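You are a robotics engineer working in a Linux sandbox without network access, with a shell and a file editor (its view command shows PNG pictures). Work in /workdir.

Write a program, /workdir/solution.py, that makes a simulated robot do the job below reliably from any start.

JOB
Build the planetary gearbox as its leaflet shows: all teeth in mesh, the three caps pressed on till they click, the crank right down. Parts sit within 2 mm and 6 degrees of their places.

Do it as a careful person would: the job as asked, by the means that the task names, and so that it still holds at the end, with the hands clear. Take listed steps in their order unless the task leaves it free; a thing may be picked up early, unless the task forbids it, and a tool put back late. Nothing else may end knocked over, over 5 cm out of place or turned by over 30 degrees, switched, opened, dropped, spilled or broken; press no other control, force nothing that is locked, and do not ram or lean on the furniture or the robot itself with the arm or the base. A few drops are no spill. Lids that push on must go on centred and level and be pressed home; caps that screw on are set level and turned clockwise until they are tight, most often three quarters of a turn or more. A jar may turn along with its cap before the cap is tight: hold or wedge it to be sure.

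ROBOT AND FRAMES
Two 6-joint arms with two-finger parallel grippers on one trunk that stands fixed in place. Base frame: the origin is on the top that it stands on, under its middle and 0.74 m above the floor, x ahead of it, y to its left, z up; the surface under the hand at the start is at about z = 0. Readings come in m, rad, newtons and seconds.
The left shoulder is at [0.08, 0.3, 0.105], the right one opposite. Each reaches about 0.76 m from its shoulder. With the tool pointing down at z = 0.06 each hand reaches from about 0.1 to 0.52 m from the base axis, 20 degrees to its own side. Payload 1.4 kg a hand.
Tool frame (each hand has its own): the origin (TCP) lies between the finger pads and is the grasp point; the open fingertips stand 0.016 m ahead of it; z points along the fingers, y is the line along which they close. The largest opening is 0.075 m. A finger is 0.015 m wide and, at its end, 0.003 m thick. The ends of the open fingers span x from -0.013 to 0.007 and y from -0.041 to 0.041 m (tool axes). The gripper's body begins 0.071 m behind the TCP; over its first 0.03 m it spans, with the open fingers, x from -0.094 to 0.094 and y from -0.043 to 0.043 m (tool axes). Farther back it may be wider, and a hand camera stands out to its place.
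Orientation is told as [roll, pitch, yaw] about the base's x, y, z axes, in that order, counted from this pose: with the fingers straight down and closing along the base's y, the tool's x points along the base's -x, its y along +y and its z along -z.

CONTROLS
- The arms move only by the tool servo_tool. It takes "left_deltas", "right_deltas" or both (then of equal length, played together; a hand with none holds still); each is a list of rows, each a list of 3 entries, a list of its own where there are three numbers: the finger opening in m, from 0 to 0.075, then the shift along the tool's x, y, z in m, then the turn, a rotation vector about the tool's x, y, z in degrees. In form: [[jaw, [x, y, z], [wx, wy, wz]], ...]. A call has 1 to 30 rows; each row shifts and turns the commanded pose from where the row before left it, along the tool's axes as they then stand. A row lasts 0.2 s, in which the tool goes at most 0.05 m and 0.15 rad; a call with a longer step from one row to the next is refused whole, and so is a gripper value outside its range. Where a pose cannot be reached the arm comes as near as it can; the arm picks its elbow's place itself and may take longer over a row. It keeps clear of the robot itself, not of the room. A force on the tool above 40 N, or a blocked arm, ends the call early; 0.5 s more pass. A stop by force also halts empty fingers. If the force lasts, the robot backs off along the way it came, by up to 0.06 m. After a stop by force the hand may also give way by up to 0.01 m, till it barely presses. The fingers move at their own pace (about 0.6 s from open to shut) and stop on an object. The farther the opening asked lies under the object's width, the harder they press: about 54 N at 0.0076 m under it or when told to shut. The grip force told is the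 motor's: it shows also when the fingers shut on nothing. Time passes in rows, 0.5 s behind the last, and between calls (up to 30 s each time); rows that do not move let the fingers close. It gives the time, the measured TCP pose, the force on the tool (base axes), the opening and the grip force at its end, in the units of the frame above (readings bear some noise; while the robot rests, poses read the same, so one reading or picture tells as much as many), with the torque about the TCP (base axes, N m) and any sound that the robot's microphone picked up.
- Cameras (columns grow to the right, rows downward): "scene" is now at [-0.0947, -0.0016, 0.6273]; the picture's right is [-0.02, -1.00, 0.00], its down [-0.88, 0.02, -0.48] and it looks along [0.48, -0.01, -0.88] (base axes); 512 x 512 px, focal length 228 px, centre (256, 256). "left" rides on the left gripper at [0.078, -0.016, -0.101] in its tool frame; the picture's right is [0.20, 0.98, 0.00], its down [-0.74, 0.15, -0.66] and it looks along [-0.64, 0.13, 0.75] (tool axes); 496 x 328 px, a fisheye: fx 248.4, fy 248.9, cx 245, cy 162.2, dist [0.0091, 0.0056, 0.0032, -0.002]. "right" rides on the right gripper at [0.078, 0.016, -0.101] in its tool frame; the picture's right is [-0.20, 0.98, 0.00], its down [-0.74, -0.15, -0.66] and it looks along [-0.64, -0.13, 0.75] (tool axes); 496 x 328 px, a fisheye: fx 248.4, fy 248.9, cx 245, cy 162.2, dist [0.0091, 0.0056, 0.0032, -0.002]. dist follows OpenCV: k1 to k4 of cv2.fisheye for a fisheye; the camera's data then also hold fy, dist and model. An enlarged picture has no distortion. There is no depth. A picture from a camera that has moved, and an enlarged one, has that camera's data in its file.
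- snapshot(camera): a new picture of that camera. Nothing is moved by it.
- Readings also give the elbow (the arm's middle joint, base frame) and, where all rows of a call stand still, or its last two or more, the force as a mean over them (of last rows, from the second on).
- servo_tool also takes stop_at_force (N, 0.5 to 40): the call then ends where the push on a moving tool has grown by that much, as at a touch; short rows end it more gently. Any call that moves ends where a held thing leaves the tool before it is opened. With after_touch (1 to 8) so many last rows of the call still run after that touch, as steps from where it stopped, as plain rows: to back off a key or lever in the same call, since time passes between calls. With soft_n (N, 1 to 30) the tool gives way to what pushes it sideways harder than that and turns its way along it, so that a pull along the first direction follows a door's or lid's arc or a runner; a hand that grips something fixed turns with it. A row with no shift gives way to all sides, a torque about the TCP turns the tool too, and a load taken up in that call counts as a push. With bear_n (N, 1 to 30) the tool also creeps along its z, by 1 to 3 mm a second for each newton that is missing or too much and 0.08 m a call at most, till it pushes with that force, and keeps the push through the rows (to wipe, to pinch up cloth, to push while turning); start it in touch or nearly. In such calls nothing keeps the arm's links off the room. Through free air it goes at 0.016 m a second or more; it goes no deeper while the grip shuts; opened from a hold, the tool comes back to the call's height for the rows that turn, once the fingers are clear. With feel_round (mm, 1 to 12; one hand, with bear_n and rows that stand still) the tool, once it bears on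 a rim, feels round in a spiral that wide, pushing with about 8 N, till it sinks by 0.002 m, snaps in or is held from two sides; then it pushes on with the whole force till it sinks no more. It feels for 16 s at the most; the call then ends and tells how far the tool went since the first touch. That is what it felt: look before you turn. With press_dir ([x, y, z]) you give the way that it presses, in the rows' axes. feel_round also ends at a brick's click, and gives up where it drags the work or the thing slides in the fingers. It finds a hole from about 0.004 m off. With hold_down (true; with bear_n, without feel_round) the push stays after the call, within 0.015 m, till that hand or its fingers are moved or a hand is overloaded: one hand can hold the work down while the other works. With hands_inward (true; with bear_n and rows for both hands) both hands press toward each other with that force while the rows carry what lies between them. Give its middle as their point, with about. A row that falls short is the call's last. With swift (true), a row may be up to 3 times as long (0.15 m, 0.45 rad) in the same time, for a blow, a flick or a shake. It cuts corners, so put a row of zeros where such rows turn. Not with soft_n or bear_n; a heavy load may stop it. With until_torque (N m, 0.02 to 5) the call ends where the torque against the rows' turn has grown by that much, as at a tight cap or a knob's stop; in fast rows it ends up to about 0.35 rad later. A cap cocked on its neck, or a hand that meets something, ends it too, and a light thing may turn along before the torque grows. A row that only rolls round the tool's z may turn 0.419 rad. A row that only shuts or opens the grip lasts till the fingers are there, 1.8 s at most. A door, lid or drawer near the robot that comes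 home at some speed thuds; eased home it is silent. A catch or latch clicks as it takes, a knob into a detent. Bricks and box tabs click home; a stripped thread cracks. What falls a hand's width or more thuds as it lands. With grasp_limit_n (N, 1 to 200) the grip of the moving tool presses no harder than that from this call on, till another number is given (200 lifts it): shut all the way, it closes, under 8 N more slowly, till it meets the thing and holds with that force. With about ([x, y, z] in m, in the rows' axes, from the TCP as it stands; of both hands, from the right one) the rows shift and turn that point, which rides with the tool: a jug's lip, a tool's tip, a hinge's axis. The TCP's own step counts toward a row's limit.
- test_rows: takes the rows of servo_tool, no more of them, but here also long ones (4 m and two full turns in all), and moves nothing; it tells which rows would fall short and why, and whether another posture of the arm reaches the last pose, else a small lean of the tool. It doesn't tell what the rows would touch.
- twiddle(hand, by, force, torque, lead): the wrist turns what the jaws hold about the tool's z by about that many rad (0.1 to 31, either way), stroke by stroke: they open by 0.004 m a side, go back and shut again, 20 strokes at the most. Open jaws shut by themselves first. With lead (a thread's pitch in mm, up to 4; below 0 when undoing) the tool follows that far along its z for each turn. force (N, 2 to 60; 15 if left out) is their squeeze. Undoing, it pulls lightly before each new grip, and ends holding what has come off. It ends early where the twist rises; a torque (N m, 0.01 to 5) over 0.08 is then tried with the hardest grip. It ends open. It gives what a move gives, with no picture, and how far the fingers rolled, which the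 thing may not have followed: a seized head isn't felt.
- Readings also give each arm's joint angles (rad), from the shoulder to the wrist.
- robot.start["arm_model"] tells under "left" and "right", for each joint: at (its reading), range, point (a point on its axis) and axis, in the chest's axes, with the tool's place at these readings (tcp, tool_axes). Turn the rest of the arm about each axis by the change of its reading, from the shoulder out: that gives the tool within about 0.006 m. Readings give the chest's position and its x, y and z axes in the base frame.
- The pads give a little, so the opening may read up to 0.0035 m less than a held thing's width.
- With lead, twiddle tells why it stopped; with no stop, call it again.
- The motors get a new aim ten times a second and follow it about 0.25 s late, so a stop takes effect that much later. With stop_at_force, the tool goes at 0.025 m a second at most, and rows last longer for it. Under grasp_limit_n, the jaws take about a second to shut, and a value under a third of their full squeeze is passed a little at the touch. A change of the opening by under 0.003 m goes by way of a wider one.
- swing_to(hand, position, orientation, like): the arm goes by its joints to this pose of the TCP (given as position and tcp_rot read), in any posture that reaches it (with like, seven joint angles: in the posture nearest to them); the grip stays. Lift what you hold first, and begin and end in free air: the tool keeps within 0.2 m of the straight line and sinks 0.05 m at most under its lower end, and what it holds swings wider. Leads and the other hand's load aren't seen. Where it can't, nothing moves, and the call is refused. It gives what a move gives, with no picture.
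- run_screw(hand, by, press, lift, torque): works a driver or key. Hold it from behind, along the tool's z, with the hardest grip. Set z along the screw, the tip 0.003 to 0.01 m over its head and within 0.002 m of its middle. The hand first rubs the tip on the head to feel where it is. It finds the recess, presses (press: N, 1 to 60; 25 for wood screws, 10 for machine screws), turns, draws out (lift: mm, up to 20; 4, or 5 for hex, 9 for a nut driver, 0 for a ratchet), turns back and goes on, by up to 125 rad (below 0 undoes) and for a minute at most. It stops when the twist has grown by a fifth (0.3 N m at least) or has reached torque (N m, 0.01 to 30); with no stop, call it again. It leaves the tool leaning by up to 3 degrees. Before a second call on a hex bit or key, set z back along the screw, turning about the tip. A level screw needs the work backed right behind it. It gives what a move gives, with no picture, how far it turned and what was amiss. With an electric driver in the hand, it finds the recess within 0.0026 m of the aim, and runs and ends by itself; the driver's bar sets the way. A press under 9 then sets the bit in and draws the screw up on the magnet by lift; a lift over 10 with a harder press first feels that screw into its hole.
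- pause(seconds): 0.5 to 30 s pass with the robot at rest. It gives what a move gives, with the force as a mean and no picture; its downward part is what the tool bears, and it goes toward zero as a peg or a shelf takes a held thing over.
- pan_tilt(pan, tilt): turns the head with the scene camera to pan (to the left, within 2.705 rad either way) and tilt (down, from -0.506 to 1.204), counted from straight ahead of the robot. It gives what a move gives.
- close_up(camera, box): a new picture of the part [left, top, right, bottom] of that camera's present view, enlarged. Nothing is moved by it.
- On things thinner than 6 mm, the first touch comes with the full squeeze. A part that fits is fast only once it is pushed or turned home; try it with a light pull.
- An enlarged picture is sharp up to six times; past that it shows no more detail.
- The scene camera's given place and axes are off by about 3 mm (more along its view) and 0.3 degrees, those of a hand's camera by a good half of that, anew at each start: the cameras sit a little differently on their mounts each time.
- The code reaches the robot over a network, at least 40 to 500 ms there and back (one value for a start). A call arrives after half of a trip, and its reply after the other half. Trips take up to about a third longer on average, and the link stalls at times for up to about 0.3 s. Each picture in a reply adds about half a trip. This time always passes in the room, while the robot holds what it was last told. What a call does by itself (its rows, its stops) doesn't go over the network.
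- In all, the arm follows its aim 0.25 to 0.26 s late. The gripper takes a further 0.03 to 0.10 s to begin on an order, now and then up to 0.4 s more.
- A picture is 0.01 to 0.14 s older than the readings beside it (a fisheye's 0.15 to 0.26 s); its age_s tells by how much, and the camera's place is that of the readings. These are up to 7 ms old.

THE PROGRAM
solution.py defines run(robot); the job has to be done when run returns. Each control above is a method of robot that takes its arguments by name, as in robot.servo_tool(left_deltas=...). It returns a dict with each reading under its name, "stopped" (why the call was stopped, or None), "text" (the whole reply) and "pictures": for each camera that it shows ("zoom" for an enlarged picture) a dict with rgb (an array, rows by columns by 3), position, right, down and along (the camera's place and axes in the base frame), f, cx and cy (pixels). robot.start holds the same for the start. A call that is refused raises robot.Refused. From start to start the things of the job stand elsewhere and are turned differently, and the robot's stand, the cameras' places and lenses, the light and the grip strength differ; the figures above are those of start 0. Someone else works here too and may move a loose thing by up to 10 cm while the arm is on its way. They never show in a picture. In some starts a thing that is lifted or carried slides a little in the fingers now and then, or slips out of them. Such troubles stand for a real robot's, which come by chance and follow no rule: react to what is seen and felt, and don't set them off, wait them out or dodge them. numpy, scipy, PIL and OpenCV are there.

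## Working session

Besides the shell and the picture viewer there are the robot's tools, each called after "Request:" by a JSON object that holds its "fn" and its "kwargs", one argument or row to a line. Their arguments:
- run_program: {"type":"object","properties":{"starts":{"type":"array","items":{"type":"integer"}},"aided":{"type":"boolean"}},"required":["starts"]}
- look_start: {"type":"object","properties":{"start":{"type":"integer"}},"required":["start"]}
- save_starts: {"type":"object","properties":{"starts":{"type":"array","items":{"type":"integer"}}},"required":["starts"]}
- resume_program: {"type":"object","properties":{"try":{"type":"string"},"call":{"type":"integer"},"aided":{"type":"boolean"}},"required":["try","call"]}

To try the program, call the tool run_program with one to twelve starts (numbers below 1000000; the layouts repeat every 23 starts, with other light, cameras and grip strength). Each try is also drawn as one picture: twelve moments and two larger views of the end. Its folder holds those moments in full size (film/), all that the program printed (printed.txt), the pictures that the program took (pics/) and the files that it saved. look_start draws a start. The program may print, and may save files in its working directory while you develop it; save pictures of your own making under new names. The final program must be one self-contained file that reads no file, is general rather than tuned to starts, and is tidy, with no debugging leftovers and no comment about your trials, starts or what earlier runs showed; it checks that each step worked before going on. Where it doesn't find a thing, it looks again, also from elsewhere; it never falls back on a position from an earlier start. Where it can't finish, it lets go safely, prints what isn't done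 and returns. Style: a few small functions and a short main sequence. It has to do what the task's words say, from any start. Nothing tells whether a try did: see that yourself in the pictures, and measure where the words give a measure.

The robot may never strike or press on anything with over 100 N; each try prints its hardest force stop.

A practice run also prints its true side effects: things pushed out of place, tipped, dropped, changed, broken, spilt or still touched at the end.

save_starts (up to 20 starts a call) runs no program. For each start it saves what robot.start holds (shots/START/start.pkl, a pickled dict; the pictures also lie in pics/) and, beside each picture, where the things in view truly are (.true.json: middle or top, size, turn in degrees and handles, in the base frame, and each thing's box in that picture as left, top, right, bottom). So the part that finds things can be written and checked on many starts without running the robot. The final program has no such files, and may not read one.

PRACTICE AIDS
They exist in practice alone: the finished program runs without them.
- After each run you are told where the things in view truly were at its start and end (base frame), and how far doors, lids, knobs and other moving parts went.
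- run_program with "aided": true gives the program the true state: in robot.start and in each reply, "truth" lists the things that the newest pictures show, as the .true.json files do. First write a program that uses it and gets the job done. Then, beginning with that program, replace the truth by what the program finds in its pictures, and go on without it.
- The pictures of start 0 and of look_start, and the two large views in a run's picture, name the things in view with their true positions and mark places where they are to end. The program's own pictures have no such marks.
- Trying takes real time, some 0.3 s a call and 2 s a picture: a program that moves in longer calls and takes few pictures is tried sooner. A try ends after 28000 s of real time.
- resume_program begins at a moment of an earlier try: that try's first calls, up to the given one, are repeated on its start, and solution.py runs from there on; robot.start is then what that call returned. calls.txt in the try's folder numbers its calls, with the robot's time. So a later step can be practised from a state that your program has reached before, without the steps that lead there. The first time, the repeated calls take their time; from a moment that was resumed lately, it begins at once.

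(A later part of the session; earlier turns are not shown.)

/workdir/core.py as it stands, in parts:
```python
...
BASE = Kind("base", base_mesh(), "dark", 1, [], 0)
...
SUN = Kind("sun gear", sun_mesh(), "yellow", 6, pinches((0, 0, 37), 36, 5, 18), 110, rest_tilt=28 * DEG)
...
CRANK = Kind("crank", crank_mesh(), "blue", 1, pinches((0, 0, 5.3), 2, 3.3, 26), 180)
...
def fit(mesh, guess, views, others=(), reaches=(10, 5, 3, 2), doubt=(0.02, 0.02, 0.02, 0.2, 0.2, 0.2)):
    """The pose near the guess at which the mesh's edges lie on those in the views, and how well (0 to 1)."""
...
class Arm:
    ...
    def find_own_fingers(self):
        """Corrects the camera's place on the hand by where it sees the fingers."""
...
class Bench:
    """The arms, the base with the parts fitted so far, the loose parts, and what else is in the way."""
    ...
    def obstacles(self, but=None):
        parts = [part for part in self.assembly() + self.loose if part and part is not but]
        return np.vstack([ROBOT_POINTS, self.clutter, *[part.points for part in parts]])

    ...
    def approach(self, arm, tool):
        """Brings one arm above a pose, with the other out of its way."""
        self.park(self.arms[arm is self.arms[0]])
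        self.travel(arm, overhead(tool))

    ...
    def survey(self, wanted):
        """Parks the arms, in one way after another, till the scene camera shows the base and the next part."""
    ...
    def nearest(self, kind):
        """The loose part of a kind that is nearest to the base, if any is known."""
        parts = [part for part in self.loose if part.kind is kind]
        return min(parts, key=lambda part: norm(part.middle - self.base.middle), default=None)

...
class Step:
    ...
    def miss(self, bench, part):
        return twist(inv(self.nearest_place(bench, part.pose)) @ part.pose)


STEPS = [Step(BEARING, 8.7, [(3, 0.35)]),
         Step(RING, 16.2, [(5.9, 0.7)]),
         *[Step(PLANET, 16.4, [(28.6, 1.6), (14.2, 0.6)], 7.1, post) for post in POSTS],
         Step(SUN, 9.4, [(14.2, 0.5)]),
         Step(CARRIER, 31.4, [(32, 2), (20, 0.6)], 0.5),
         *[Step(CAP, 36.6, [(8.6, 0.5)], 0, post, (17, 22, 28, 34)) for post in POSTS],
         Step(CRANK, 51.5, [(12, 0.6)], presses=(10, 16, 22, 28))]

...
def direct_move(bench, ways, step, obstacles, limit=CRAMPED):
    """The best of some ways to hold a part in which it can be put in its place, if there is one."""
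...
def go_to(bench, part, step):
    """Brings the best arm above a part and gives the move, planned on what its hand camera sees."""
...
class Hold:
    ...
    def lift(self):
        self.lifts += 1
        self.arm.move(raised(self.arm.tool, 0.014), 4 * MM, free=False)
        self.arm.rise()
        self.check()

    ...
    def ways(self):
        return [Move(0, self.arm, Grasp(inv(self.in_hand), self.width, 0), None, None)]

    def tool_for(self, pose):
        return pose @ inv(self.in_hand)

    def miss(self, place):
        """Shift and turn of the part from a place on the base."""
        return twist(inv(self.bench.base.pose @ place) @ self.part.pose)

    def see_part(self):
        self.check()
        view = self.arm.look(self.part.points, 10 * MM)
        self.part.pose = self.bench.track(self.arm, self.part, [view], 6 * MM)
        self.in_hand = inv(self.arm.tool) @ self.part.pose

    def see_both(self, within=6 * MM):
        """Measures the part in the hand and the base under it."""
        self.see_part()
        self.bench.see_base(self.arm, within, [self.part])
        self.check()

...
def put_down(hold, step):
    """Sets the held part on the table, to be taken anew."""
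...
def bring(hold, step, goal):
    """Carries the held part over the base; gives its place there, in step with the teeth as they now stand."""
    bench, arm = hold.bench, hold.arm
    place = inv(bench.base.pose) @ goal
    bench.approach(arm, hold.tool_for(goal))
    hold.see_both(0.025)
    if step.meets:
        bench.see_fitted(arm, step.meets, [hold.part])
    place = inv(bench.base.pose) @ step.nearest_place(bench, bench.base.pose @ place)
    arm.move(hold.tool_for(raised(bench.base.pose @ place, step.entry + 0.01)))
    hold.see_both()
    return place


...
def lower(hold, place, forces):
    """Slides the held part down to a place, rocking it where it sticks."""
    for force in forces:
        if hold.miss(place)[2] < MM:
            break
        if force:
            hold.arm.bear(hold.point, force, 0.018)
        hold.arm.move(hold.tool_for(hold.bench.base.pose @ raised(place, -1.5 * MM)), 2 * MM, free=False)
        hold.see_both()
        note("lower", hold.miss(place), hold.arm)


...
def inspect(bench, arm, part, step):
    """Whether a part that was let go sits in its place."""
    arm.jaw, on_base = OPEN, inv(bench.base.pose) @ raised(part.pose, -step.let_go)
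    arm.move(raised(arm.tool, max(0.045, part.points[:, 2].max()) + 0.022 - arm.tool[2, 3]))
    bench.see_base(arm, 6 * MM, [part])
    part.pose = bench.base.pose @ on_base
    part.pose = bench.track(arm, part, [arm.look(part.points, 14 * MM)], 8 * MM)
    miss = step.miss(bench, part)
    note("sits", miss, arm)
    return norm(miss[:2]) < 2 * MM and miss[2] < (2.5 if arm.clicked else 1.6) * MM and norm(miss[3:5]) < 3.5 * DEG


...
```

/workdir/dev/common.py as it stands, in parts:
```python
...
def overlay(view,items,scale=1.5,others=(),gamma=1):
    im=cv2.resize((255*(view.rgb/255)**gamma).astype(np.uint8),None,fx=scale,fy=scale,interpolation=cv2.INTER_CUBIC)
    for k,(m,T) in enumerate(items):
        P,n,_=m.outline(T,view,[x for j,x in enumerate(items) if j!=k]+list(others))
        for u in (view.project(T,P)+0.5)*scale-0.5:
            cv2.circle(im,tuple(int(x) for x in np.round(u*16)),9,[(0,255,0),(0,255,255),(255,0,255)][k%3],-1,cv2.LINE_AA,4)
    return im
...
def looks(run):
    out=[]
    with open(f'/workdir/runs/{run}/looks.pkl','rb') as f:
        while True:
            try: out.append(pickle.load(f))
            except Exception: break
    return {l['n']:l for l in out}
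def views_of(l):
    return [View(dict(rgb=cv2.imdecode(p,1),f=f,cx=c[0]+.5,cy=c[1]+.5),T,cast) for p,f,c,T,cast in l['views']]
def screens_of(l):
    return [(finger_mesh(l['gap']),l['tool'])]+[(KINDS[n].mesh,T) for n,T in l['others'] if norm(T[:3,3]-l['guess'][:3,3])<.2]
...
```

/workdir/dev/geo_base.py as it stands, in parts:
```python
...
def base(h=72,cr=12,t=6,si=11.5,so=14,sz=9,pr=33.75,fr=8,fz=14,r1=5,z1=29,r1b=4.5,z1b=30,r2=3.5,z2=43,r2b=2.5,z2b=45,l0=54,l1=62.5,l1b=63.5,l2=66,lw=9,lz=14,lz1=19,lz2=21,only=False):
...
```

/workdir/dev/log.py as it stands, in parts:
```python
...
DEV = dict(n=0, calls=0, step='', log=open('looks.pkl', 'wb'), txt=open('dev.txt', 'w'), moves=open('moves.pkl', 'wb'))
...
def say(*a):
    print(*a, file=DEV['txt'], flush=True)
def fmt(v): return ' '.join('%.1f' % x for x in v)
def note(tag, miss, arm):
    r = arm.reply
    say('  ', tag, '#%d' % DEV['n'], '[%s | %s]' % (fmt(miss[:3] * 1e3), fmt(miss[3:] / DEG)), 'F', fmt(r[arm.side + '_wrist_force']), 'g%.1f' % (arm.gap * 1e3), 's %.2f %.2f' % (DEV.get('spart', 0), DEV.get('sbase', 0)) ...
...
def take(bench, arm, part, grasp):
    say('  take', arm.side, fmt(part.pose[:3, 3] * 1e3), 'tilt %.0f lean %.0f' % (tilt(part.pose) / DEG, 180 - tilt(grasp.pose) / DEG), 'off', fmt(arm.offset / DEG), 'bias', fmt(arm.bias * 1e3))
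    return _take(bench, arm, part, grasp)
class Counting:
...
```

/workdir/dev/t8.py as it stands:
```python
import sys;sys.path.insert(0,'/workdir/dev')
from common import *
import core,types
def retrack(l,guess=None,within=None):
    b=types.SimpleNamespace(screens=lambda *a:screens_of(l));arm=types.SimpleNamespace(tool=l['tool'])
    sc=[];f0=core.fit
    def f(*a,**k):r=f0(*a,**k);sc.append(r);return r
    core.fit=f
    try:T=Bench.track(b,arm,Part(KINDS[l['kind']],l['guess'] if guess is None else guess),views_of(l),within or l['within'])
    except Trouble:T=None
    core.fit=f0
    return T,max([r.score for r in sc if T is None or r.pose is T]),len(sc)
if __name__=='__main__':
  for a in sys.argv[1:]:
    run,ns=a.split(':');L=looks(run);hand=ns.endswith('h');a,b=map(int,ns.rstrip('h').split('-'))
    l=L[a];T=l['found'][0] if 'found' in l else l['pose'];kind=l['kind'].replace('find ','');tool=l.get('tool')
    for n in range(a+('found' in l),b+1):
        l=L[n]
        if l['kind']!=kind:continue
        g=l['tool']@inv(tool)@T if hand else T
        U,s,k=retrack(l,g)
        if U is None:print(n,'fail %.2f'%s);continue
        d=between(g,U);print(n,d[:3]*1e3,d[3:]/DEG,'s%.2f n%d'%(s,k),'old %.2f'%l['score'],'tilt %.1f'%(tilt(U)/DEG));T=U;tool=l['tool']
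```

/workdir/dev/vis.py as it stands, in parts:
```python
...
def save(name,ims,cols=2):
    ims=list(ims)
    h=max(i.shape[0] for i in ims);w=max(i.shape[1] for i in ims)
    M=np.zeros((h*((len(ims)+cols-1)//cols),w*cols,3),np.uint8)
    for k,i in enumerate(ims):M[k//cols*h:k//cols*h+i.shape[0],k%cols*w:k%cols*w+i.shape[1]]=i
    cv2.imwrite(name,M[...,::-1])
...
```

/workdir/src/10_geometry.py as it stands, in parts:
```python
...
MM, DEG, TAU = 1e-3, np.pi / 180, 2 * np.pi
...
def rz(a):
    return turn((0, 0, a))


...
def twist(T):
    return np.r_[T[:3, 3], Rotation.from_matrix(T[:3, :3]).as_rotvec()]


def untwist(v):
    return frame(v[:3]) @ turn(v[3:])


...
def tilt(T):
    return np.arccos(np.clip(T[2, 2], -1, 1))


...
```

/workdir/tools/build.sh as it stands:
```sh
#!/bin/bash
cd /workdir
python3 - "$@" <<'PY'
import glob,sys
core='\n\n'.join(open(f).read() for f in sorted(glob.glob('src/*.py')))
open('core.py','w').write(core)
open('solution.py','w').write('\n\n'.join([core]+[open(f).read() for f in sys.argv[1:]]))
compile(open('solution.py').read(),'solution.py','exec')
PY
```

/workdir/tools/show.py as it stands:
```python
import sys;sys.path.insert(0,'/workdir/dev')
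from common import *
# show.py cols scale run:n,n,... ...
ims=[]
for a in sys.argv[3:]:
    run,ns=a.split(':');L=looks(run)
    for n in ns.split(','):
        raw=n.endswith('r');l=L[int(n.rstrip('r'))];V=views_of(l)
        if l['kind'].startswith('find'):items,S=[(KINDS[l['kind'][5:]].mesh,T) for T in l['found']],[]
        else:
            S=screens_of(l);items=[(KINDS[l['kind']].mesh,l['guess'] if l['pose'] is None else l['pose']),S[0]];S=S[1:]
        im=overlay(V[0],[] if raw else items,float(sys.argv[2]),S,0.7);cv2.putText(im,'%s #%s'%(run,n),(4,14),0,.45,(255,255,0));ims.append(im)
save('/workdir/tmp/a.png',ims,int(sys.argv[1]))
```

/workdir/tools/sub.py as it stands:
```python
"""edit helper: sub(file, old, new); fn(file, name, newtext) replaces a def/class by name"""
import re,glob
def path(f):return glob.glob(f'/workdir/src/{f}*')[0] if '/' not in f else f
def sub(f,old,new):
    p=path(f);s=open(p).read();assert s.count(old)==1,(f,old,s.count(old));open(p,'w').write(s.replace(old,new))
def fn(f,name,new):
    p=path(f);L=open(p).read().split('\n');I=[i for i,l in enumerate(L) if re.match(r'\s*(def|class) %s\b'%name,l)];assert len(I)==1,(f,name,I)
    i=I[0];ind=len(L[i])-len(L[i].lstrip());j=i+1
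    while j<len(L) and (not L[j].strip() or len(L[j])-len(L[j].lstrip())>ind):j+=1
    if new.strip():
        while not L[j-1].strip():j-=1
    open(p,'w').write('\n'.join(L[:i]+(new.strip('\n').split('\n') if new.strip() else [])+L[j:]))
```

```bash
cd /workdir; ls runs | tail -2; cut -c1-135 runs/019*/dev.txt
```

```text
018_start9
019_start6
8 cap call 625 t666 cpu1
   find #1 cap ['422.3 -154.8 1.2 t0 s0.98']
  take right 422.9 -154.6 0.3 tilt 0 lean 0 off -0.7 -0.2 0.3 -2.3 1.7 -0.8 bias 1.2 0.1 -1.6 -3.4 -2.0 -2.5
   reach #2 [-1.3 0.2 -15.5 | 0.0 -0.9 0.3] F -0.2 -0.5 -0.2 g27.7 s 0.74 0.00
   reach #3 [-0.9 0.1 1.2 | 0.2 -0.2 0.0] F 0.0 0.3 0.3 g27.7 s 0.68 0.00
   reach #4 [0.4 0.4 0.0 | 0.0 0.0 0.1] F 0.5 0.2 -0.2 g27.7 s 0.66 0.00
   aim #9 [-1.1 -0.4 8.5 | -0.0 -0.4 0.3] F 0.3 0.4 0.3 g14.8 s 0.84 0.70
   aim #11 [-1.3 0.1 4.5 | 0.0 0.3 0.1] F -0.4 -0.1 0.2 g14.8 s 0.78 0.73
   aim #13 [2.1 1.2 3.5 | 0.2 -0.3 0.1] F 1.2 0.0 -0.3 g14.8 s 0.83 0.62
   aim #15 [1.0 1.7 3.9 | -0.1 -0.0 0.3] F 0.2 -0.6 -0.3 g14.8 s 0.78 0.61
   aim #17 [1.2 1.7 3.9 | -0.2 -0.2 0.4] F 0.8 -1.3 -0.3 g14.8 s 0.81 0.62
   aim #19 [1.2 0.5 4.2 | -0.4 -0.5 0.5] F 1.2 -0.7 0.1 g14.8 s 0.80 0.65
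   dip #21 [-1.0 0.4 -4.9 | -1.4 1.8 0.6] F -0.1 -1.0 -0.3 g14.8 s 0.75 0.64
   lower #23 [-0.5 0.3 1.6 | -0.6 -0.0 0.4] F 1.6 0.6 3.1 g14.8 s 0.76 0.77
   call 699 t749 {'heard': 'snap'}
   bear #23 [0.0 0.0 0.0 | 0.0 0.0 0.0] F -0.4 -0.7 15.6 g14.8 s 0.76 0.77
   press 17 #25 [-0.2 0.0 0.1 | -0.7 -0.2 0.5] F -0.7 -0.6 0.2 g14.8 s 0.79 0.74
   sits #27 [-0.2 0.1 0.3 | -0.1 -0.3 0.4] F -0.2 0.6 -0.9 g74.9 s 0.87 0.74
9 cap call 709 t757 cpu4
   find #28 cap ['467.5 -122.2 1.0 t1 s1.00']
  take right 467.9 -121.9 0.2 tilt 1 lean 0 off -0.6 0.0 -0.1 -2.3 1.6 -1.0 bias 1.0 1.9 -1.3 -3.8 -4.6 0.3
   reach #29 [-1.4 -0.1 -13.2 | 0.1 -0.4 0.1] F 0.4 1.2 0.2 g27.7 s 0.72 0.74
   reach #30 [-0.0 0.3 -15.4 | 0.0 -0.1 0.0] F -2.8 -0.3 -0.6 g27.7 s 0.72 0.74
   reach #31 [-0.1 0.4 1.3 | -0.0 0.1 -0.2] F 2.0 0.7 0.5 g27.7 s 0.69 0.74
   reach #32 [-0.5 -0.2 -0.7 | 0.2 0.1 0.0] F -1.0 -1.5 -0.7 g27.7 s 0.69 0.74
   aim #37 [1.0 -1.3 10.3 | -0.2 -0.1 0.1] F 0.2 0.5 1.0 g14.8 s 0.77 0.78
   aim #39 [0.4 0.2 4.4 | -0.2 -0.1 0.0] F -0.8 0.6 0.0 g14.8 s 0.83 0.88
   aim #41 [-0.4 1.0 4.4 | -0.0 0.0 0.0] F 0.0 0.7 0.3 g14.8 s 0.80 0.85
   dip #43 [0.0 -0.6 -3.2 | -2.0 -0.4 -0.1] F 0.7 0.3 0.3 g14.8 s 0.81 0.88
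   lower #45 [0.1 -0.9 1.9 | -0.1 -0.0 0.1] F 1.7 -0.1 2.4 g14.8 s 0.82 0.84
   call 766 t822 {'heard': 'snap'}
   bear #45 [0.0 0.0 0.0 | 0.0 0.0 0.0] F 0.6 -0.9 15.6 g14.8 s 0.82 0.84
   press 17 #47 [0.1 -0.4 0.7 | 0.0 -0.1 0.1] F -0.5 -0.3 -0.4 g14.8 s 0.80 0.79
   sits #49 [0.1 -0.5 0.7 | 0.1 -0.1 0.3] F -0.1 -1.3 -1.7 g74.9 s 0.83 0.77
10 crank call 776 t831 cpu7
   find #50 crank ['479.2 -352.1 -1.0 t0 s0.87']
  take right 478.2 -351.9 -0.2 tilt 0 lean 0 off -0.7 -0.1 -0.2 -2.1 1.7 -0.9 bias 0.2 5.6 -10.9 0.3 -1.7 -0.8
   reach #51 [-2.8 -2.0 -36.8 | 0.0 0.0 0.3] F -0.8 0.2 -0.2 g37.8 s 0.72 0.77
   reach #52 [0.5 1.6 -37.4 | -0.1 -0.0 -0.2] F -1.7 -0.2 -1.2 g37.8 s 0.72 0.77
   reach #53 [1.4 -0.9 1.4 | 0.3 -0.1 -0.3] F 3.0 -0.6 0.3 g37.8 s 0.67 0.77
   reach #54 [1.1 -0.1 1.2 | 0.2 -0.1 -0.1] F -0.8 0.5 -1.6 g37.8 s 0.67 0.77
   reach #55 [-0.9 0.7 0.3 | -0.2 -0.0 -0.0] F -1.2 0.0 -0.9 g37.8 s 0.68 0.77
   aim #60 [-0.6 1.5 10.0 | -0.1 0.1 0.3] F 0.1 0.6 -0.1 g24.2 s 0.75 0.86
   aim #62 [0.1 0.1 3.0 | -0.1 0.1 0.2] F -0.7 -0.3 0.2 g24.2 s 0.73 0.86
   dip #64 [-1.0 -0.0 -3.7 | -0.4 1.6 0.1] F -1.2 0.4 0.0 g24.2 s 0.73 0.85
   lower #66 [-0.5 0.2 0.3 | -0.1 0.5 0.1] F 1.5 -0.6 0.6 g24.2 s 0.72 0.83
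   bear #66 [0.0 0.0 0.0 | 0.0 0.0 0.0] F 0.6 1.5 8.6 g24.2 s 0.72 0.83
   press 10 #68 [-0.0 0.2 0.3 | -0.0 0.5 0.1] F -0.4 -0.3 0.0 g24.2 s 0.72 0.86
   bear #68 [0.0 0.0 0.0 | 0.0 0.0 0.0] F -0.3 -0.3 13.8 g24.2 s 0.72 0.86
   press 16 #70 [0.1 0.5 0.3 | -0.1 0.4 0.2] F -1.6 0.1 -0.7 g24.2 s 0.72 0.84
   bear #70 [0.0 0.0 0.0 | 0.0 0.0 0.0] F -0.1 -0.1 20.9 g24.2 s 0.72 0.84
   press 22 #72 [0.4 0.6 0.2 | 0.0 0.3 0.3] F -1.1 0.0 -0.1 g24.2 s 0.71 0.88
   bear #72 [0.0 0.0 0.0 | 0.0 0.0 0.0] F 0.1 0.0 26.4 g24.2 s 0.71 0.88
   press 28 #74 [0.4 0.7 0.2 | -0.0 0.4 0.3] F 0.1 0.2 2.1 g24.2 s 0.71 0.85
   sits #76 [-0.2 0.4 0.8 | 0.2 3.5 0.6] F -0.3 -0.3 -0.8 g74.9 s 0.79 0.83
10 crank call 852 t911 cpu10
   find #77 crank ['315.4 -220.5 52.1 t4 s0.90']
  take right 315.4 -220.5 52.1 tilt 4 lean 0 off -0.6 -0.2 0.1 -2.4 1.6 -1.0 bias 0.0 5.3 -10.4 0.7 -1.7 -0.5
   reach #78 [2.2 0.6 -33.1 | -0.1 0.2 0.2] F -0.3 -0.5 0.5 g37.8 s 0.80 0.83
   reach #79 [1.2 -0.1 -0.6 | 0.0 0.7 0.0] F -0.2 0.9 0.8 g37.8 s 0.71 0.83
   reach #80 [-0.1 -0.1 0.4 | 0.1 0.3 0.1] F 0.8 1.1 0.4 g37.8 s 0.70 0.83
   bear #82 [0.0 0.0 0.0 | 0.0 0.0 0.0] F 0.4 -0.5 8.3 g24.2 s 0.69 0.80
   press 10 #84 [2.1 0.3 0.3 | 0.0 3.0 0.9] F -0.9 0.3 0.3 g24.2 s 0.70 0.81
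   bear #84 [0.0 0.0 0.0 | 0.0 0.0 0.0] F -0.5 -0.3 14.1 g24.2 s 0.70 0.81
   press 16 #86 [2.4 0.4 0.3 | 0.0 3.0 0.9] F -0.1 -0.2 -0.2 g24.2 s 0.70 0.80
   bear #86 [0.0 0.0 0.0 | 0.0 0.0 0.0] F 0.1 -0.3 19.8 g24.2 s 0.70 0.80
   press 22 #88 [2.5 0.4 0.2 | 0.0 2.9 0.9] F 0.7 0.1 0.3 g24.2 s 0.70 0.80
   bear #88 [0.0 0.0 0.0 | 0.0 0.0 0.0] F -1.1 0.5 26.0 g24.2 s 0.70 0.80
   press 28 #90 [2.7 0.4 0.2 | 0.0 2.8 0.9] F -1.7 -0.3 0.9 g24.2 s 0.70 0.79
   sits #92 [1.8 0.1 0.5 | -0.0 3.4 0.7] F -0.6 -0.6 -1.0 g74.9 s 0.81 0.79
END call 896 cpu12
```

View /workdir/runs/019_start6/film.png

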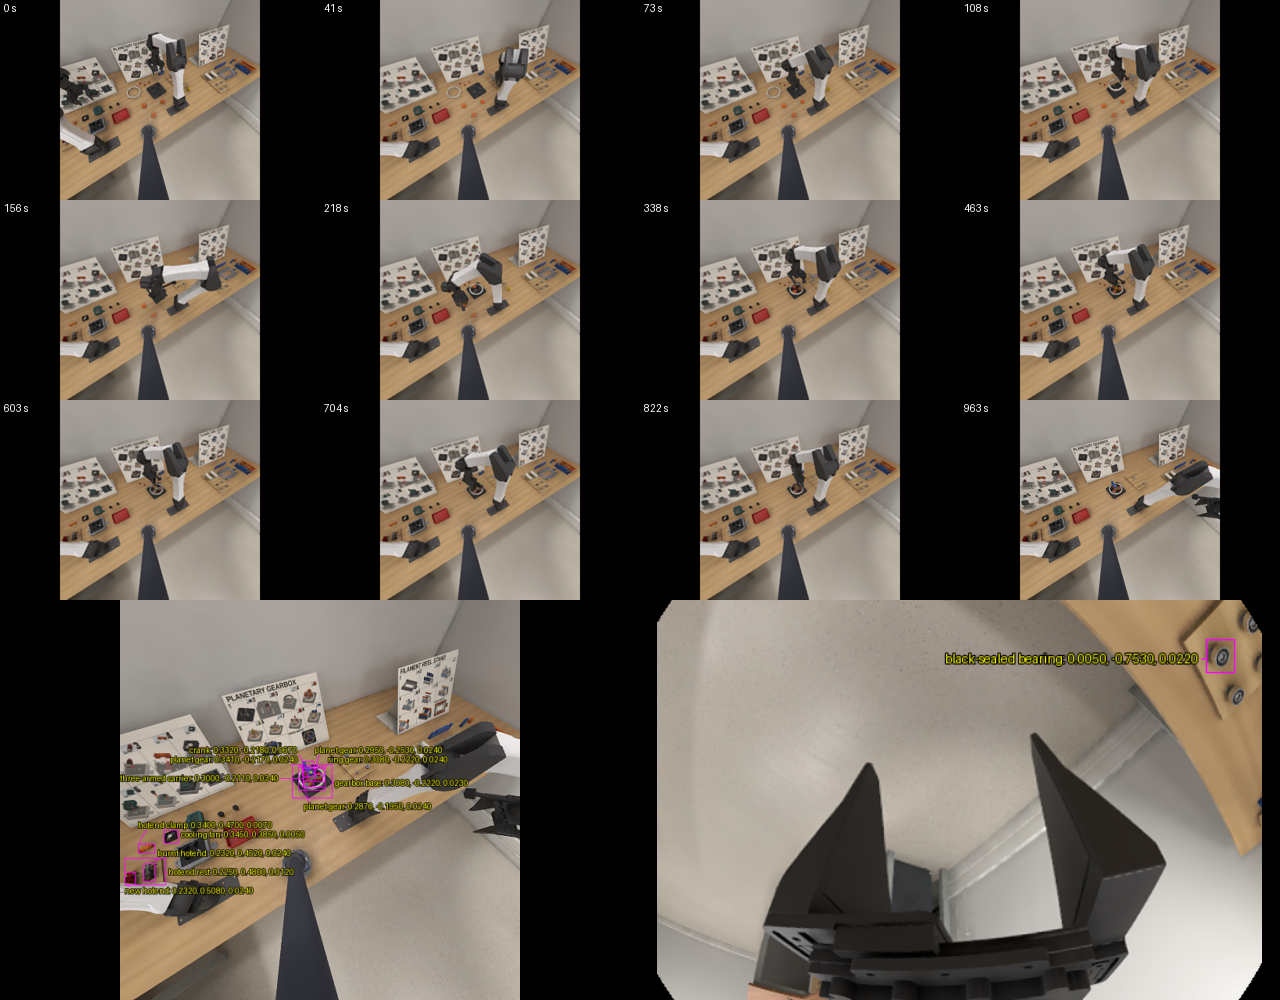

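```bash
cd /workdir && python3 tools/show.py 3 0.9 019_start6:55,61,76,92,13,12
```

```text
(no output)
```

View /workdir/tmp/a.png

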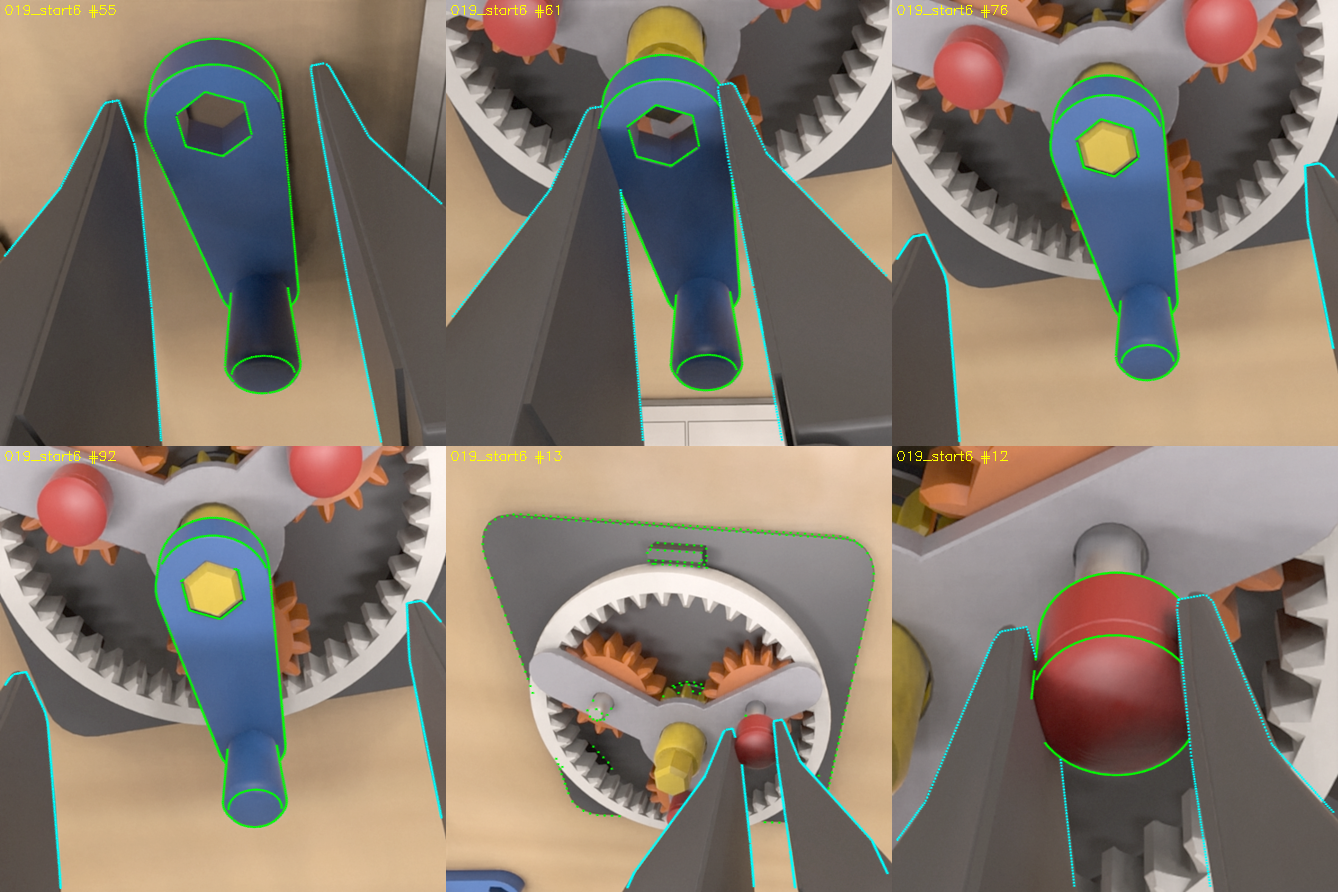

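```bash
cd /workdir && cat > tmp/x.py <<'E'
import sys;sys.path.insert(0,'/workdir/dev')
from t8 import *
L=looks('019_start6');ims=[]
rng=np.random.default_rng(0)
for n in (7,9,11,13,15,17,19,21,23):
    l=L[n];v=views_of(l);S=screens_of(l)
    F=[fit(BASE.mesh,l['pose']@untwist(rng.normal(size=6)*[.001,.001,.001,.01,.01,.01]),v,S) for k in range(12)]
    b=max(F,key=lambda f:f.score);d=twist(inv(l['pose'])@b.pose)
    print(n,'%.2f'%l['score'],' '.join('%.2f'%f.score for f in F),d[:3]*1e3,d[3:]/DEG)
    if n==13:ims+=[overlay(v[0],[(BASE.mesh,T)],1.7,S,.7)[80:760,40:840] for T in (l['pose'],b.pose)]
save('tmp/a.png',ims,2)
E
python3 tmp/x.py
```

```text
7 0.67 0.66 0.66 0.66 0.66 0.67 0.66 0.67 0.66 0.67 0.67 0.67 0.67 [0.01 0.02 0.01] [ 0.02  0.04 -0.01]
9 0.70 0.71 0.72 0.70 0.71 0.72 0.71 0.59 0.71 0.71 0.71 0.71 0.65 [-0.02 -0.03  0.  ] [ 0.03 -0.03  0.06]
11 0.73 0.73 0.73 0.73 0.73 0.61 0.73 0.72 0.71 0.60 0.73 0.69 0.73 [-0.   -0.01  0.  ] [0.   0.01 0.02]
13 0.62 0.62 0.64 0.62 0.64 0.64 0.62 0.63 0.63 0.64 0.64 0.62 0.63 [0.03 0.06 0.01] [ 0.03  0.05 -0.04]
15 0.61 0.61 0.61 0.61 0.61 0.61 0.61 0.61 0.61 0.61 0.61 0.61 0.61 [0.   0.01 0.02] [0.05 0.01 0.01]
17 0.62 0.62 0.59 0.60 0.60 0.61 0.60 0.61 0.62 0.62 0.60 0.59 0.60 [0.01 0.02 0.02] [ 0.01  0.03 -0.01]
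19 0.65 0.60 0.60 0.60 0.60 0.60 0.60 0.59 0.60 0.59 0.59 0.59 0.60 [0.12 0.04 0.13] [ 0.27  0.27 -0.02]
21 0.64 0.63 0.63 0.62 0.63 0.63 0.62 0.63 0.63 0.63 0.62 0.63 0.63 [-0.   -0.02  0.01] [0.03 0.01 0.01]
23 0.77 0.77 0.77 0.76 0.76 0.75 0.76 0.79 0.75 0.76 0.74 0.63 0.76 [ 0.01  0.02 -0.01] [ 0.    0.01 -0.01]
```

View /workdir/tmp/a.png

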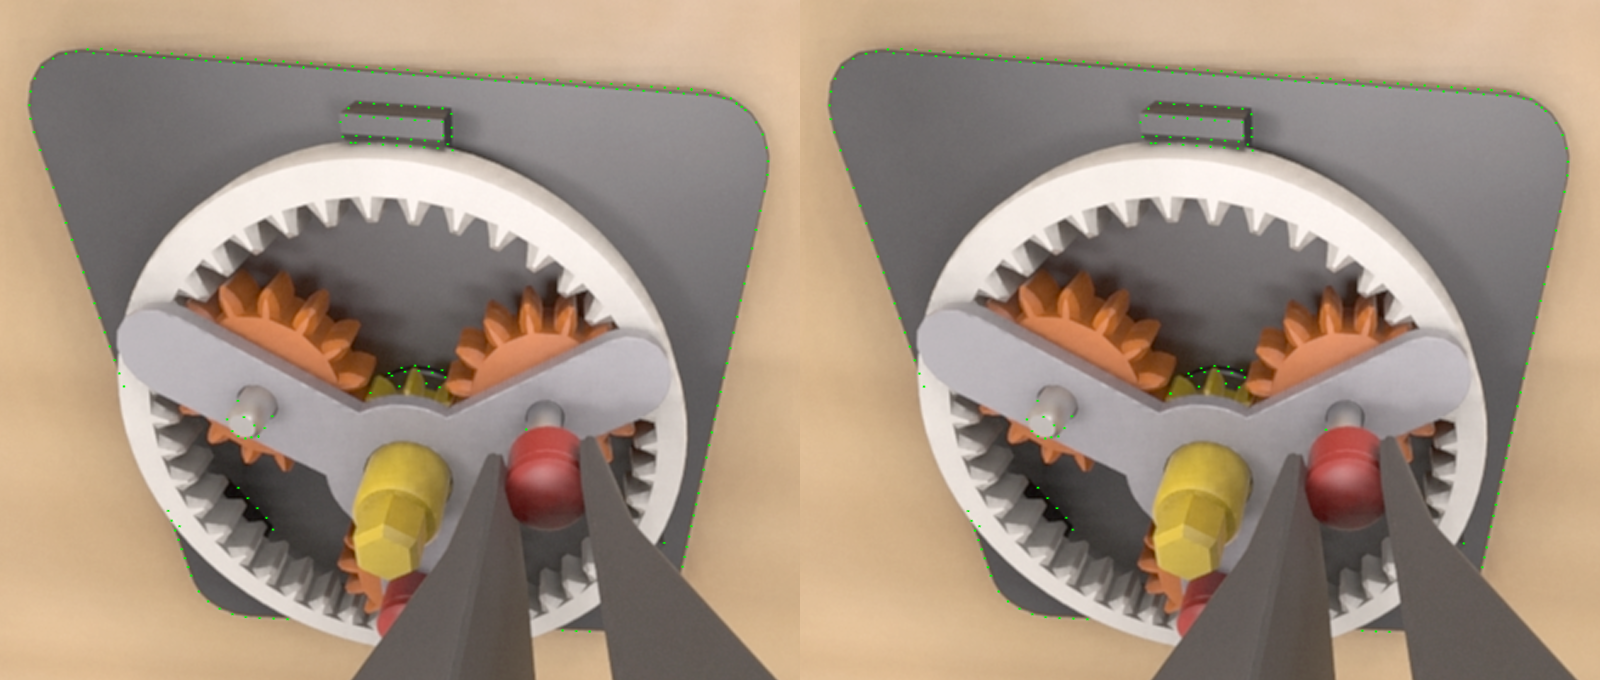

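```bash
cd /workdir && python3 - <<'E'
import sys;sys.path.insert(0,'tools')
from sub import *
sub('65','presses=(10, 16, 22, 28))]','presses=(8,))]')
sub('85','''        if hold.miss(place)[2] < MM:
            break
        if force:
''','''        miss = hold.miss(place)
        if miss[2] < MM and norm(miss[:2]) < 1.3 * MM:
            break
        if force and miss[2] > MM:
''')
sub('85','''                hold.see_both()
                note("press %d" % force, hold.miss(place), hold.arm)
''','')
sub('85','''    return norm(miss[:2]) < 2 * MM and miss[2] < (2.5 if arm.clicked else 1.6) * MM and norm(miss[3:5]) < 3.5 * DEG
''','''    height, slant = 2.5 if arm.clicked else 1.6, 5.5 if part.kind in (SUN, CRANK) else 3.5
    return norm(miss[:2]) < 1.8 * MM and miss[2] < height * MM and norm(miss[3:5]) < slant * DEG
''')
E
cat > dev/run_sun.py <<'E'
def run(robot):
  try:
    robot = Counting(robot)
    bench = Bench(robot)
    for arm in bench.arms: arm.find_own_fingers()
    wanted = [s.kind for s in STEPS]
    bench.survey(wanted)
    step = STEPS[5]; DEV['step'] = 5
    step.places = lambda b: [b.base.pose @ step.seat @ rz(k * TAU / 12) for k in range(12)]
    for _ in range(4):
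        try:
            if not bench.nearest(SUN): bench.survey([SUN] + wanted[:5] + wanted[6:])
            part = bench.nearest(SUN)
            move = go_to(bench, part, step)
            say('move cost %.1f goal' % move.cost, fmt(move.goal[:3, 3] * 1e3), 'tilt %.0f' % (tilt(move.goal) / DEG), 'call', DEV['calls'])
            take(bench, move.arm, part, move.grasp)
            hold = bench.hold; hold.lift(); hold.see_part()
            note('held', twist(move.grasp.pose @ hold.in_hand), hold.arm)
            m = direct_move(bench, hold.ways(), step, bench.obstacles(), np.inf)
            if m:
                say('direct', m.cost)
                bench.approach(hold.arm, hold.tool_for(m.goal)); hold.see_both(0.025)
                note('over', step.miss(bench, part), hold.arm)
                return
            put_down(hold, step)
            say('put', fmt(part.pose[:3, 3] * 1e3), 'tilt %.0f' % (tilt(part.pose) / DEG), 'call', DEV['calls'])
        except Trouble as e:
            say('TROUBLE', e, DEV['n'], DEV['calls']); bench.loose = []
            if bench.hold: return
  except Exception: say(traceback.format_exc()[-900:])
E
tools/build.sh dev/log.py dev/run_sun.py
```

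```text
(no output)
```

Request:
{"fn": "run_program", "kwargs": {
  "starts": [0,3,4,10],
  "aided": true
}}

```text
start 0: the program ran to its end; ended at 69 s after 48 calls; force stops 0; side effects: gearbox sun is still touched; picture: runs/020_start0/film.png
truly, at the start (base frame, m): gearbox base middle [0.24, -0.063, 0.023], turned -105.0 degrees; red-sealed bearing middle [0.294, -0.247, 0.022], turned -79.0 degrees; ring gear middle [0.422, 0.123, 0.007], turned -81.0 degrees; planet gear middle [0.205, 0.071, 0.007], turned -161.0 degrees; planet gear middle [0.224, 0.162, 0.007], turned -74.0 degrees; planet gear middle [0.097, 0.141, 0.007], turned 34.0 degrees; sun gear middle [0.237, -0.236, 0.025], turned -102.0 degrees; three-armed carrier middle [0.43, -0.252, 0.022], turned -71.0 degrees; crank middle [0.431, -0.133, 0.017], turned 154.0 degrees; post cap middle [0.357, -0.024, 0.007], turned -100.0 degrees; post cap middle [0.472, 0.022, 0.007], turned 52.0 degrees; post cap middle [0.41, -0.001, 0.007], turned -124.0 degrees; thumb nut middle [0.33, 0.325, 0.015], turned -90.0 degrees; gearbox parts board middle [0.377, -0.265, 0.012], turned -79.0 degrees; thumb nut middle [0.33, 0.385, 0.015], turned -90.0 degrees; reject tray middle [0.22, 0.335, 0.013], turned -90.0 degrees
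truly, at the end (base frame, m): gearbox base middle [0.24, -0.063, 0.023], turned -105.0 degrees; red-sealed bearing middle [0.294, -0.247, 0.022], turned -79.0 degrees; ring gear middle [0.422, 0.123, 0.007], turned -81.0 degrees; planet gear middle [0.205, 0.071, 0.007], turned -161.0 degrees; planet gear middle [0.224, 0.162, 0.007], turned -74.0 degrees; planet gear middle [0.097, 0.141, 0.007], turned 34.0 degrees; sun gear middle [0.252, -0.067, 0.083], turned -105.0 degrees; three-armed carrier middle [0.43, -0.252, 0.022], turned -71.0 degrees; post cap middle [0.357, -0.024, 0.007], turned -100.0 degrees; post cap middle [0.472, 0.022, 0.007], turned 52.0 degrees; post cap middle [0.41, -0.001, 0.007], turned -124.0 degrees; burnt hotend middle [0.232, 0.652, 0.024], turned -90.0 degrees; cooling fan middle [0.345, 0.585, 0.005], turned -90.0 degrees; slatted cowl middle [0.36, 0.485, 0.01], turned -90.0 degrees; hotend clamp middle [0.34, 0.67, 0.007], turned -90.0 degrees; hotend rest middle [0.225, 0.68, 0.012], turned -90.0 degrees

start 3: the program ran to its end; ended at 132 s after 88 calls; force stops 0; side effects: gearbox sun is still touched; picture: runs/020_start3/film.png
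truly, at the start (base frame, m): gearbox base middle [0.29, -0.26, 0.023], turned -90.0 degrees; ring gear middle [0.396, -0.059, 0.007], turned -80.0 degrees; planet gear middle [0.176, -0.144, 0.007], turned -31.0 degrees; planet gear middle [0.273, -0.074, 0.007], turned -45.0 degrees; planet gear middle [0.125, -0.068, 0.007], turned -149.0 degrees; sun gear middle [0.184, -0.553, 0.014], turned -35.0 degrees; three-armed carrier middle [0.292, -0.428, 0.022], turned -87.0 degrees; crank middle [0.436, -0.368, 0.017], turned -74.0 degrees; post cap middle [0.466, -0.288, 0.007], turned 3.0 degrees; post cap middle [0.427, -0.202, 0.007], turned -18.0 degrees; post cap middle [0.421, -0.289, 0.007], turned -94.0 degrees; slatted cowl middle [0.36, 0.285, 0.01], turned -90.0 degrees; cooling fan middle [0.345, 0.385, 0.005], turned -90.0 degrees; printhead leaflet middle [0.559, 0.31, 0.133], turned -90.0 degrees; thumb nut middle [0.33, 0.185, 0.015], turned -90.0 degrees; thumb nut middle [0.33, 0.125, 0.015], turned -90.0 degrees
truly, at the end (base frame, m): gearbox base middle [0.29, -0.26, 0.023], turned -90.0 degrees; red-sealed bearing middle [0.162, -0.384, 0.022], turned -95.0 degrees; ring gear middle [0.396, -0.059, 0.007], turned -80.0 degrees; planet gear middle [0.176, -0.144, 0.007], turned -31.0 degrees; planet gear middle [0.273, -0.074, 0.007], turned -45.0 degrees; planet gear middle [0.125, -0.068, 0.007], turned -149.0 degrees; sun gear middle [0.286, -0.269, 0.076], turned 178.0 degrees; three-armed carrier middle [0.292, -0.428, 0.022], turned -87.0 degrees; crank middle [0.436, -0.368, 0.017], turned -74.0 degrees; post cap middle [0.466, -0.288, 0.007], turned 3.0 degrees; post cap middle [0.427, -0.202, 0.007], turned -18.0 degrees;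 new hotend middle [0.232, 0.508, 0.024], turned -90.0 degrees; hotend rest middle [0.225, 0.48, 0.012], turned -90.0 degrees; burnt hotend middle [0.232, 0.452, 0.024], turned -90.0 degrees; hotend clamp middle [0.34, 0.47, 0.007], turned -90.0 degrees; gearbox parts board middle [0.237, -0.425, 0.012], turned -95.0 degrees

start 4: the program ran to its end; ended at 188 s after 113 calls; force stops 0; side effects: roller drum0 is still touched; roller drum1 is still touched; picture: runs/020_start4/film.png
truly, at the start (base frame, m): gearbox base middle [0.264, -0.268, 0.023], turned -87.0 degrees; red-sealed bearing middle [0.235, -0.455, 0.022], turned -82.0 degrees; ring gear middle [0.34, -0.034, 0.007], turned 91.0 degrees; planet gear middle [0.129, -0.208, 0.007], turned 77.0 degrees; planet gear middle [0.234, -0.092, 0.007], turned 108.0 degrees; planet gear middle [0.177, 0.014, 0.007], turned -173.0 degrees; sun gear middle [0.297, -0.606, 0.014], turned 10.0 degrees; three-armed carrier middle [0.371, -0.469, 0.022], turned -74.0 degrees; crank middle [0.431, -0.364, 0.017], turned -10.0 degrees; post cap middle [0.439, -0.297, 0.007], turned -28.0 degrees; post cap middle [0.449, -0.193, 0.007], turned -112.0 degrees; post cap middle [0.424, -0.129, 0.007], turned 159.0 degrees; slatted cowl middle [0.36, 0.285, 0.01], turned -90.0 degrees; cooling fan middle [0.345, 0.385, 0.005], turned -90.0 degrees; printhead leaflet middle [0.559, 0.31, 0.133], turned -90.0 degrees; thumb nut middle [0.33, 0.185, 0.015], turned -90.0 degrees
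truly, at the end (base frame, m): gearbox base middle [0.264, -0.268, 0.023], turned -87.0 degrees; red-sealed bearing middle [0.235, -0.455, 0.022], turned -82.0 degrees; ring gear middle [0.34, -0.034, 0.007], turned 91.0 degrees; planet gear middle [0.129, -0.208, 0.007], turned 77.0 degrees; planet gear middle [0.234, -0.092, 0.007], turned 108.0 degrees; planet gear middle [0.177, 0.014, 0.007], turned -173.0 degrees; sun gear middle [0.303, -0.594, 0.014], turned 75.0 degrees; three-armed carrier middle [0.371, -0.469, 0.022], turned -74.0 degrees; crank middle [0.431, -0.364, 0.017], turned -10.0 degrees; new hotend middle [0.232, 0.508, 0.024], turned -90.0 degrees; gearbox parts board middle [0.317, -0.478, 0.012], turned -82.0 degrees; hotend rest middle [0.225, 0.48, 0.012], turned -90.0 degrees; burnt hotend middle [0.232, 0.452, 0.024], turned -90.0 degrees; hotend clamp middle [0.34, 0.47, 0.007], turned -90.0 degrees; reel roller middle [0.154, -0.735, 0.03], turned -88.0 degrees; reel roller middle [0.163, -0.808, 0.03], turned -89.0 degrees

start 10: the program ran to its end; ended at 147 s after 77 calls; force stops 0; side effects: gearbox sun is still touched; picture: runs/020_start10/film.png
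truly, at the start (base frame, m): gearbox base middle [0.232, 0.044, 0.023], turned -34.0 degrees; red-sealed bearing middle [0.224, -0.18, 0.022], turned -86.0 degrees; ring gear middle [0.357, 0.237, 0.007], turned -85.0 degrees; planet gear middle [0.166, 0.195, 0.007], turned 168.0 degrees; planet gear middle [0.23, 0.287, 0.007], turned -85.0 degrees; planet gear middle [0.365, 0.34, 0.007], turned 89.0 degrees; sun gear middle [0.256, -0.356, 0.014], turned 30.0 degrees; three-armed carrier middle [0.359, -0.204, 0.022], turned -78.0 degrees; crank middle [0.411, -0.055, 0.017], turned 38.0 degrees; post cap middle [0.464, 0.027, 0.007], turned 124.0 degrees; post cap middle [0.367, 0.023, 0.007], turned 151.0 degrees; post cap middle [0.39, 0.104, 0.007], turned -112.0 degrees; gearbox parts board middle [0.304, -0.209, 0.012], turned -86.0 degrees; thumb nut middle [0.33, 0.425, 0.015], turned -90.0 degrees; thumb nut middle [0.33, 0.485, 0.015], turned -90.0 degrees; reject tray middle [0.22, 0.435, 0.013], turned -90.0 degrees
truly, at the end (base frame, m): gearbox base middle [0.232, 0.044, 0.023], turned -34.0 degrees; red-sealed bearing middle [0.224, -0.18, 0.022], turned -86.0 degrees; ring gear middle [0.357, 0.237, 0.007], turned -85.0 degrees; planet gear middle [0.166, 0.195, 0.007], turned 168.0 degrees; planet gear middle [0.23, 0.287, 0.007], turned -85.0 degrees; planet gear middle [0.365, 0.34, 0.007], turned 89.0 degrees; sun gear middle [0.221, 0.025, 0.09], turned -32.0 degrees; three-armed carrier middle [0.359, -0.204, 0.022], turned -78.0 degrees; crank middle [0.411, -0.055, 0.017], turned 38.0 degrees; post cap middle [0.464, 0.027, 0.007], turned 124.0 degrees; post cap middle [0.367, 0.023, 0.007], turned 151.0 degrees; post cap middle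 [0.39, 0.104, 0.007], turned -112.0 degrees; black-sealed bearing middle [0.005, -0.517, 0.022], turned -90.0 degrees; black-sealed bearing middle [0.005, -0.453, 0.022], turned -90.0 degrees; black-sealed bearing middle [0.06, -0.517, 0.022], turned -90.0 degrees; gearbox parts board middle [0.304, -0.209, 0.012], turned -86.0 degrees
```

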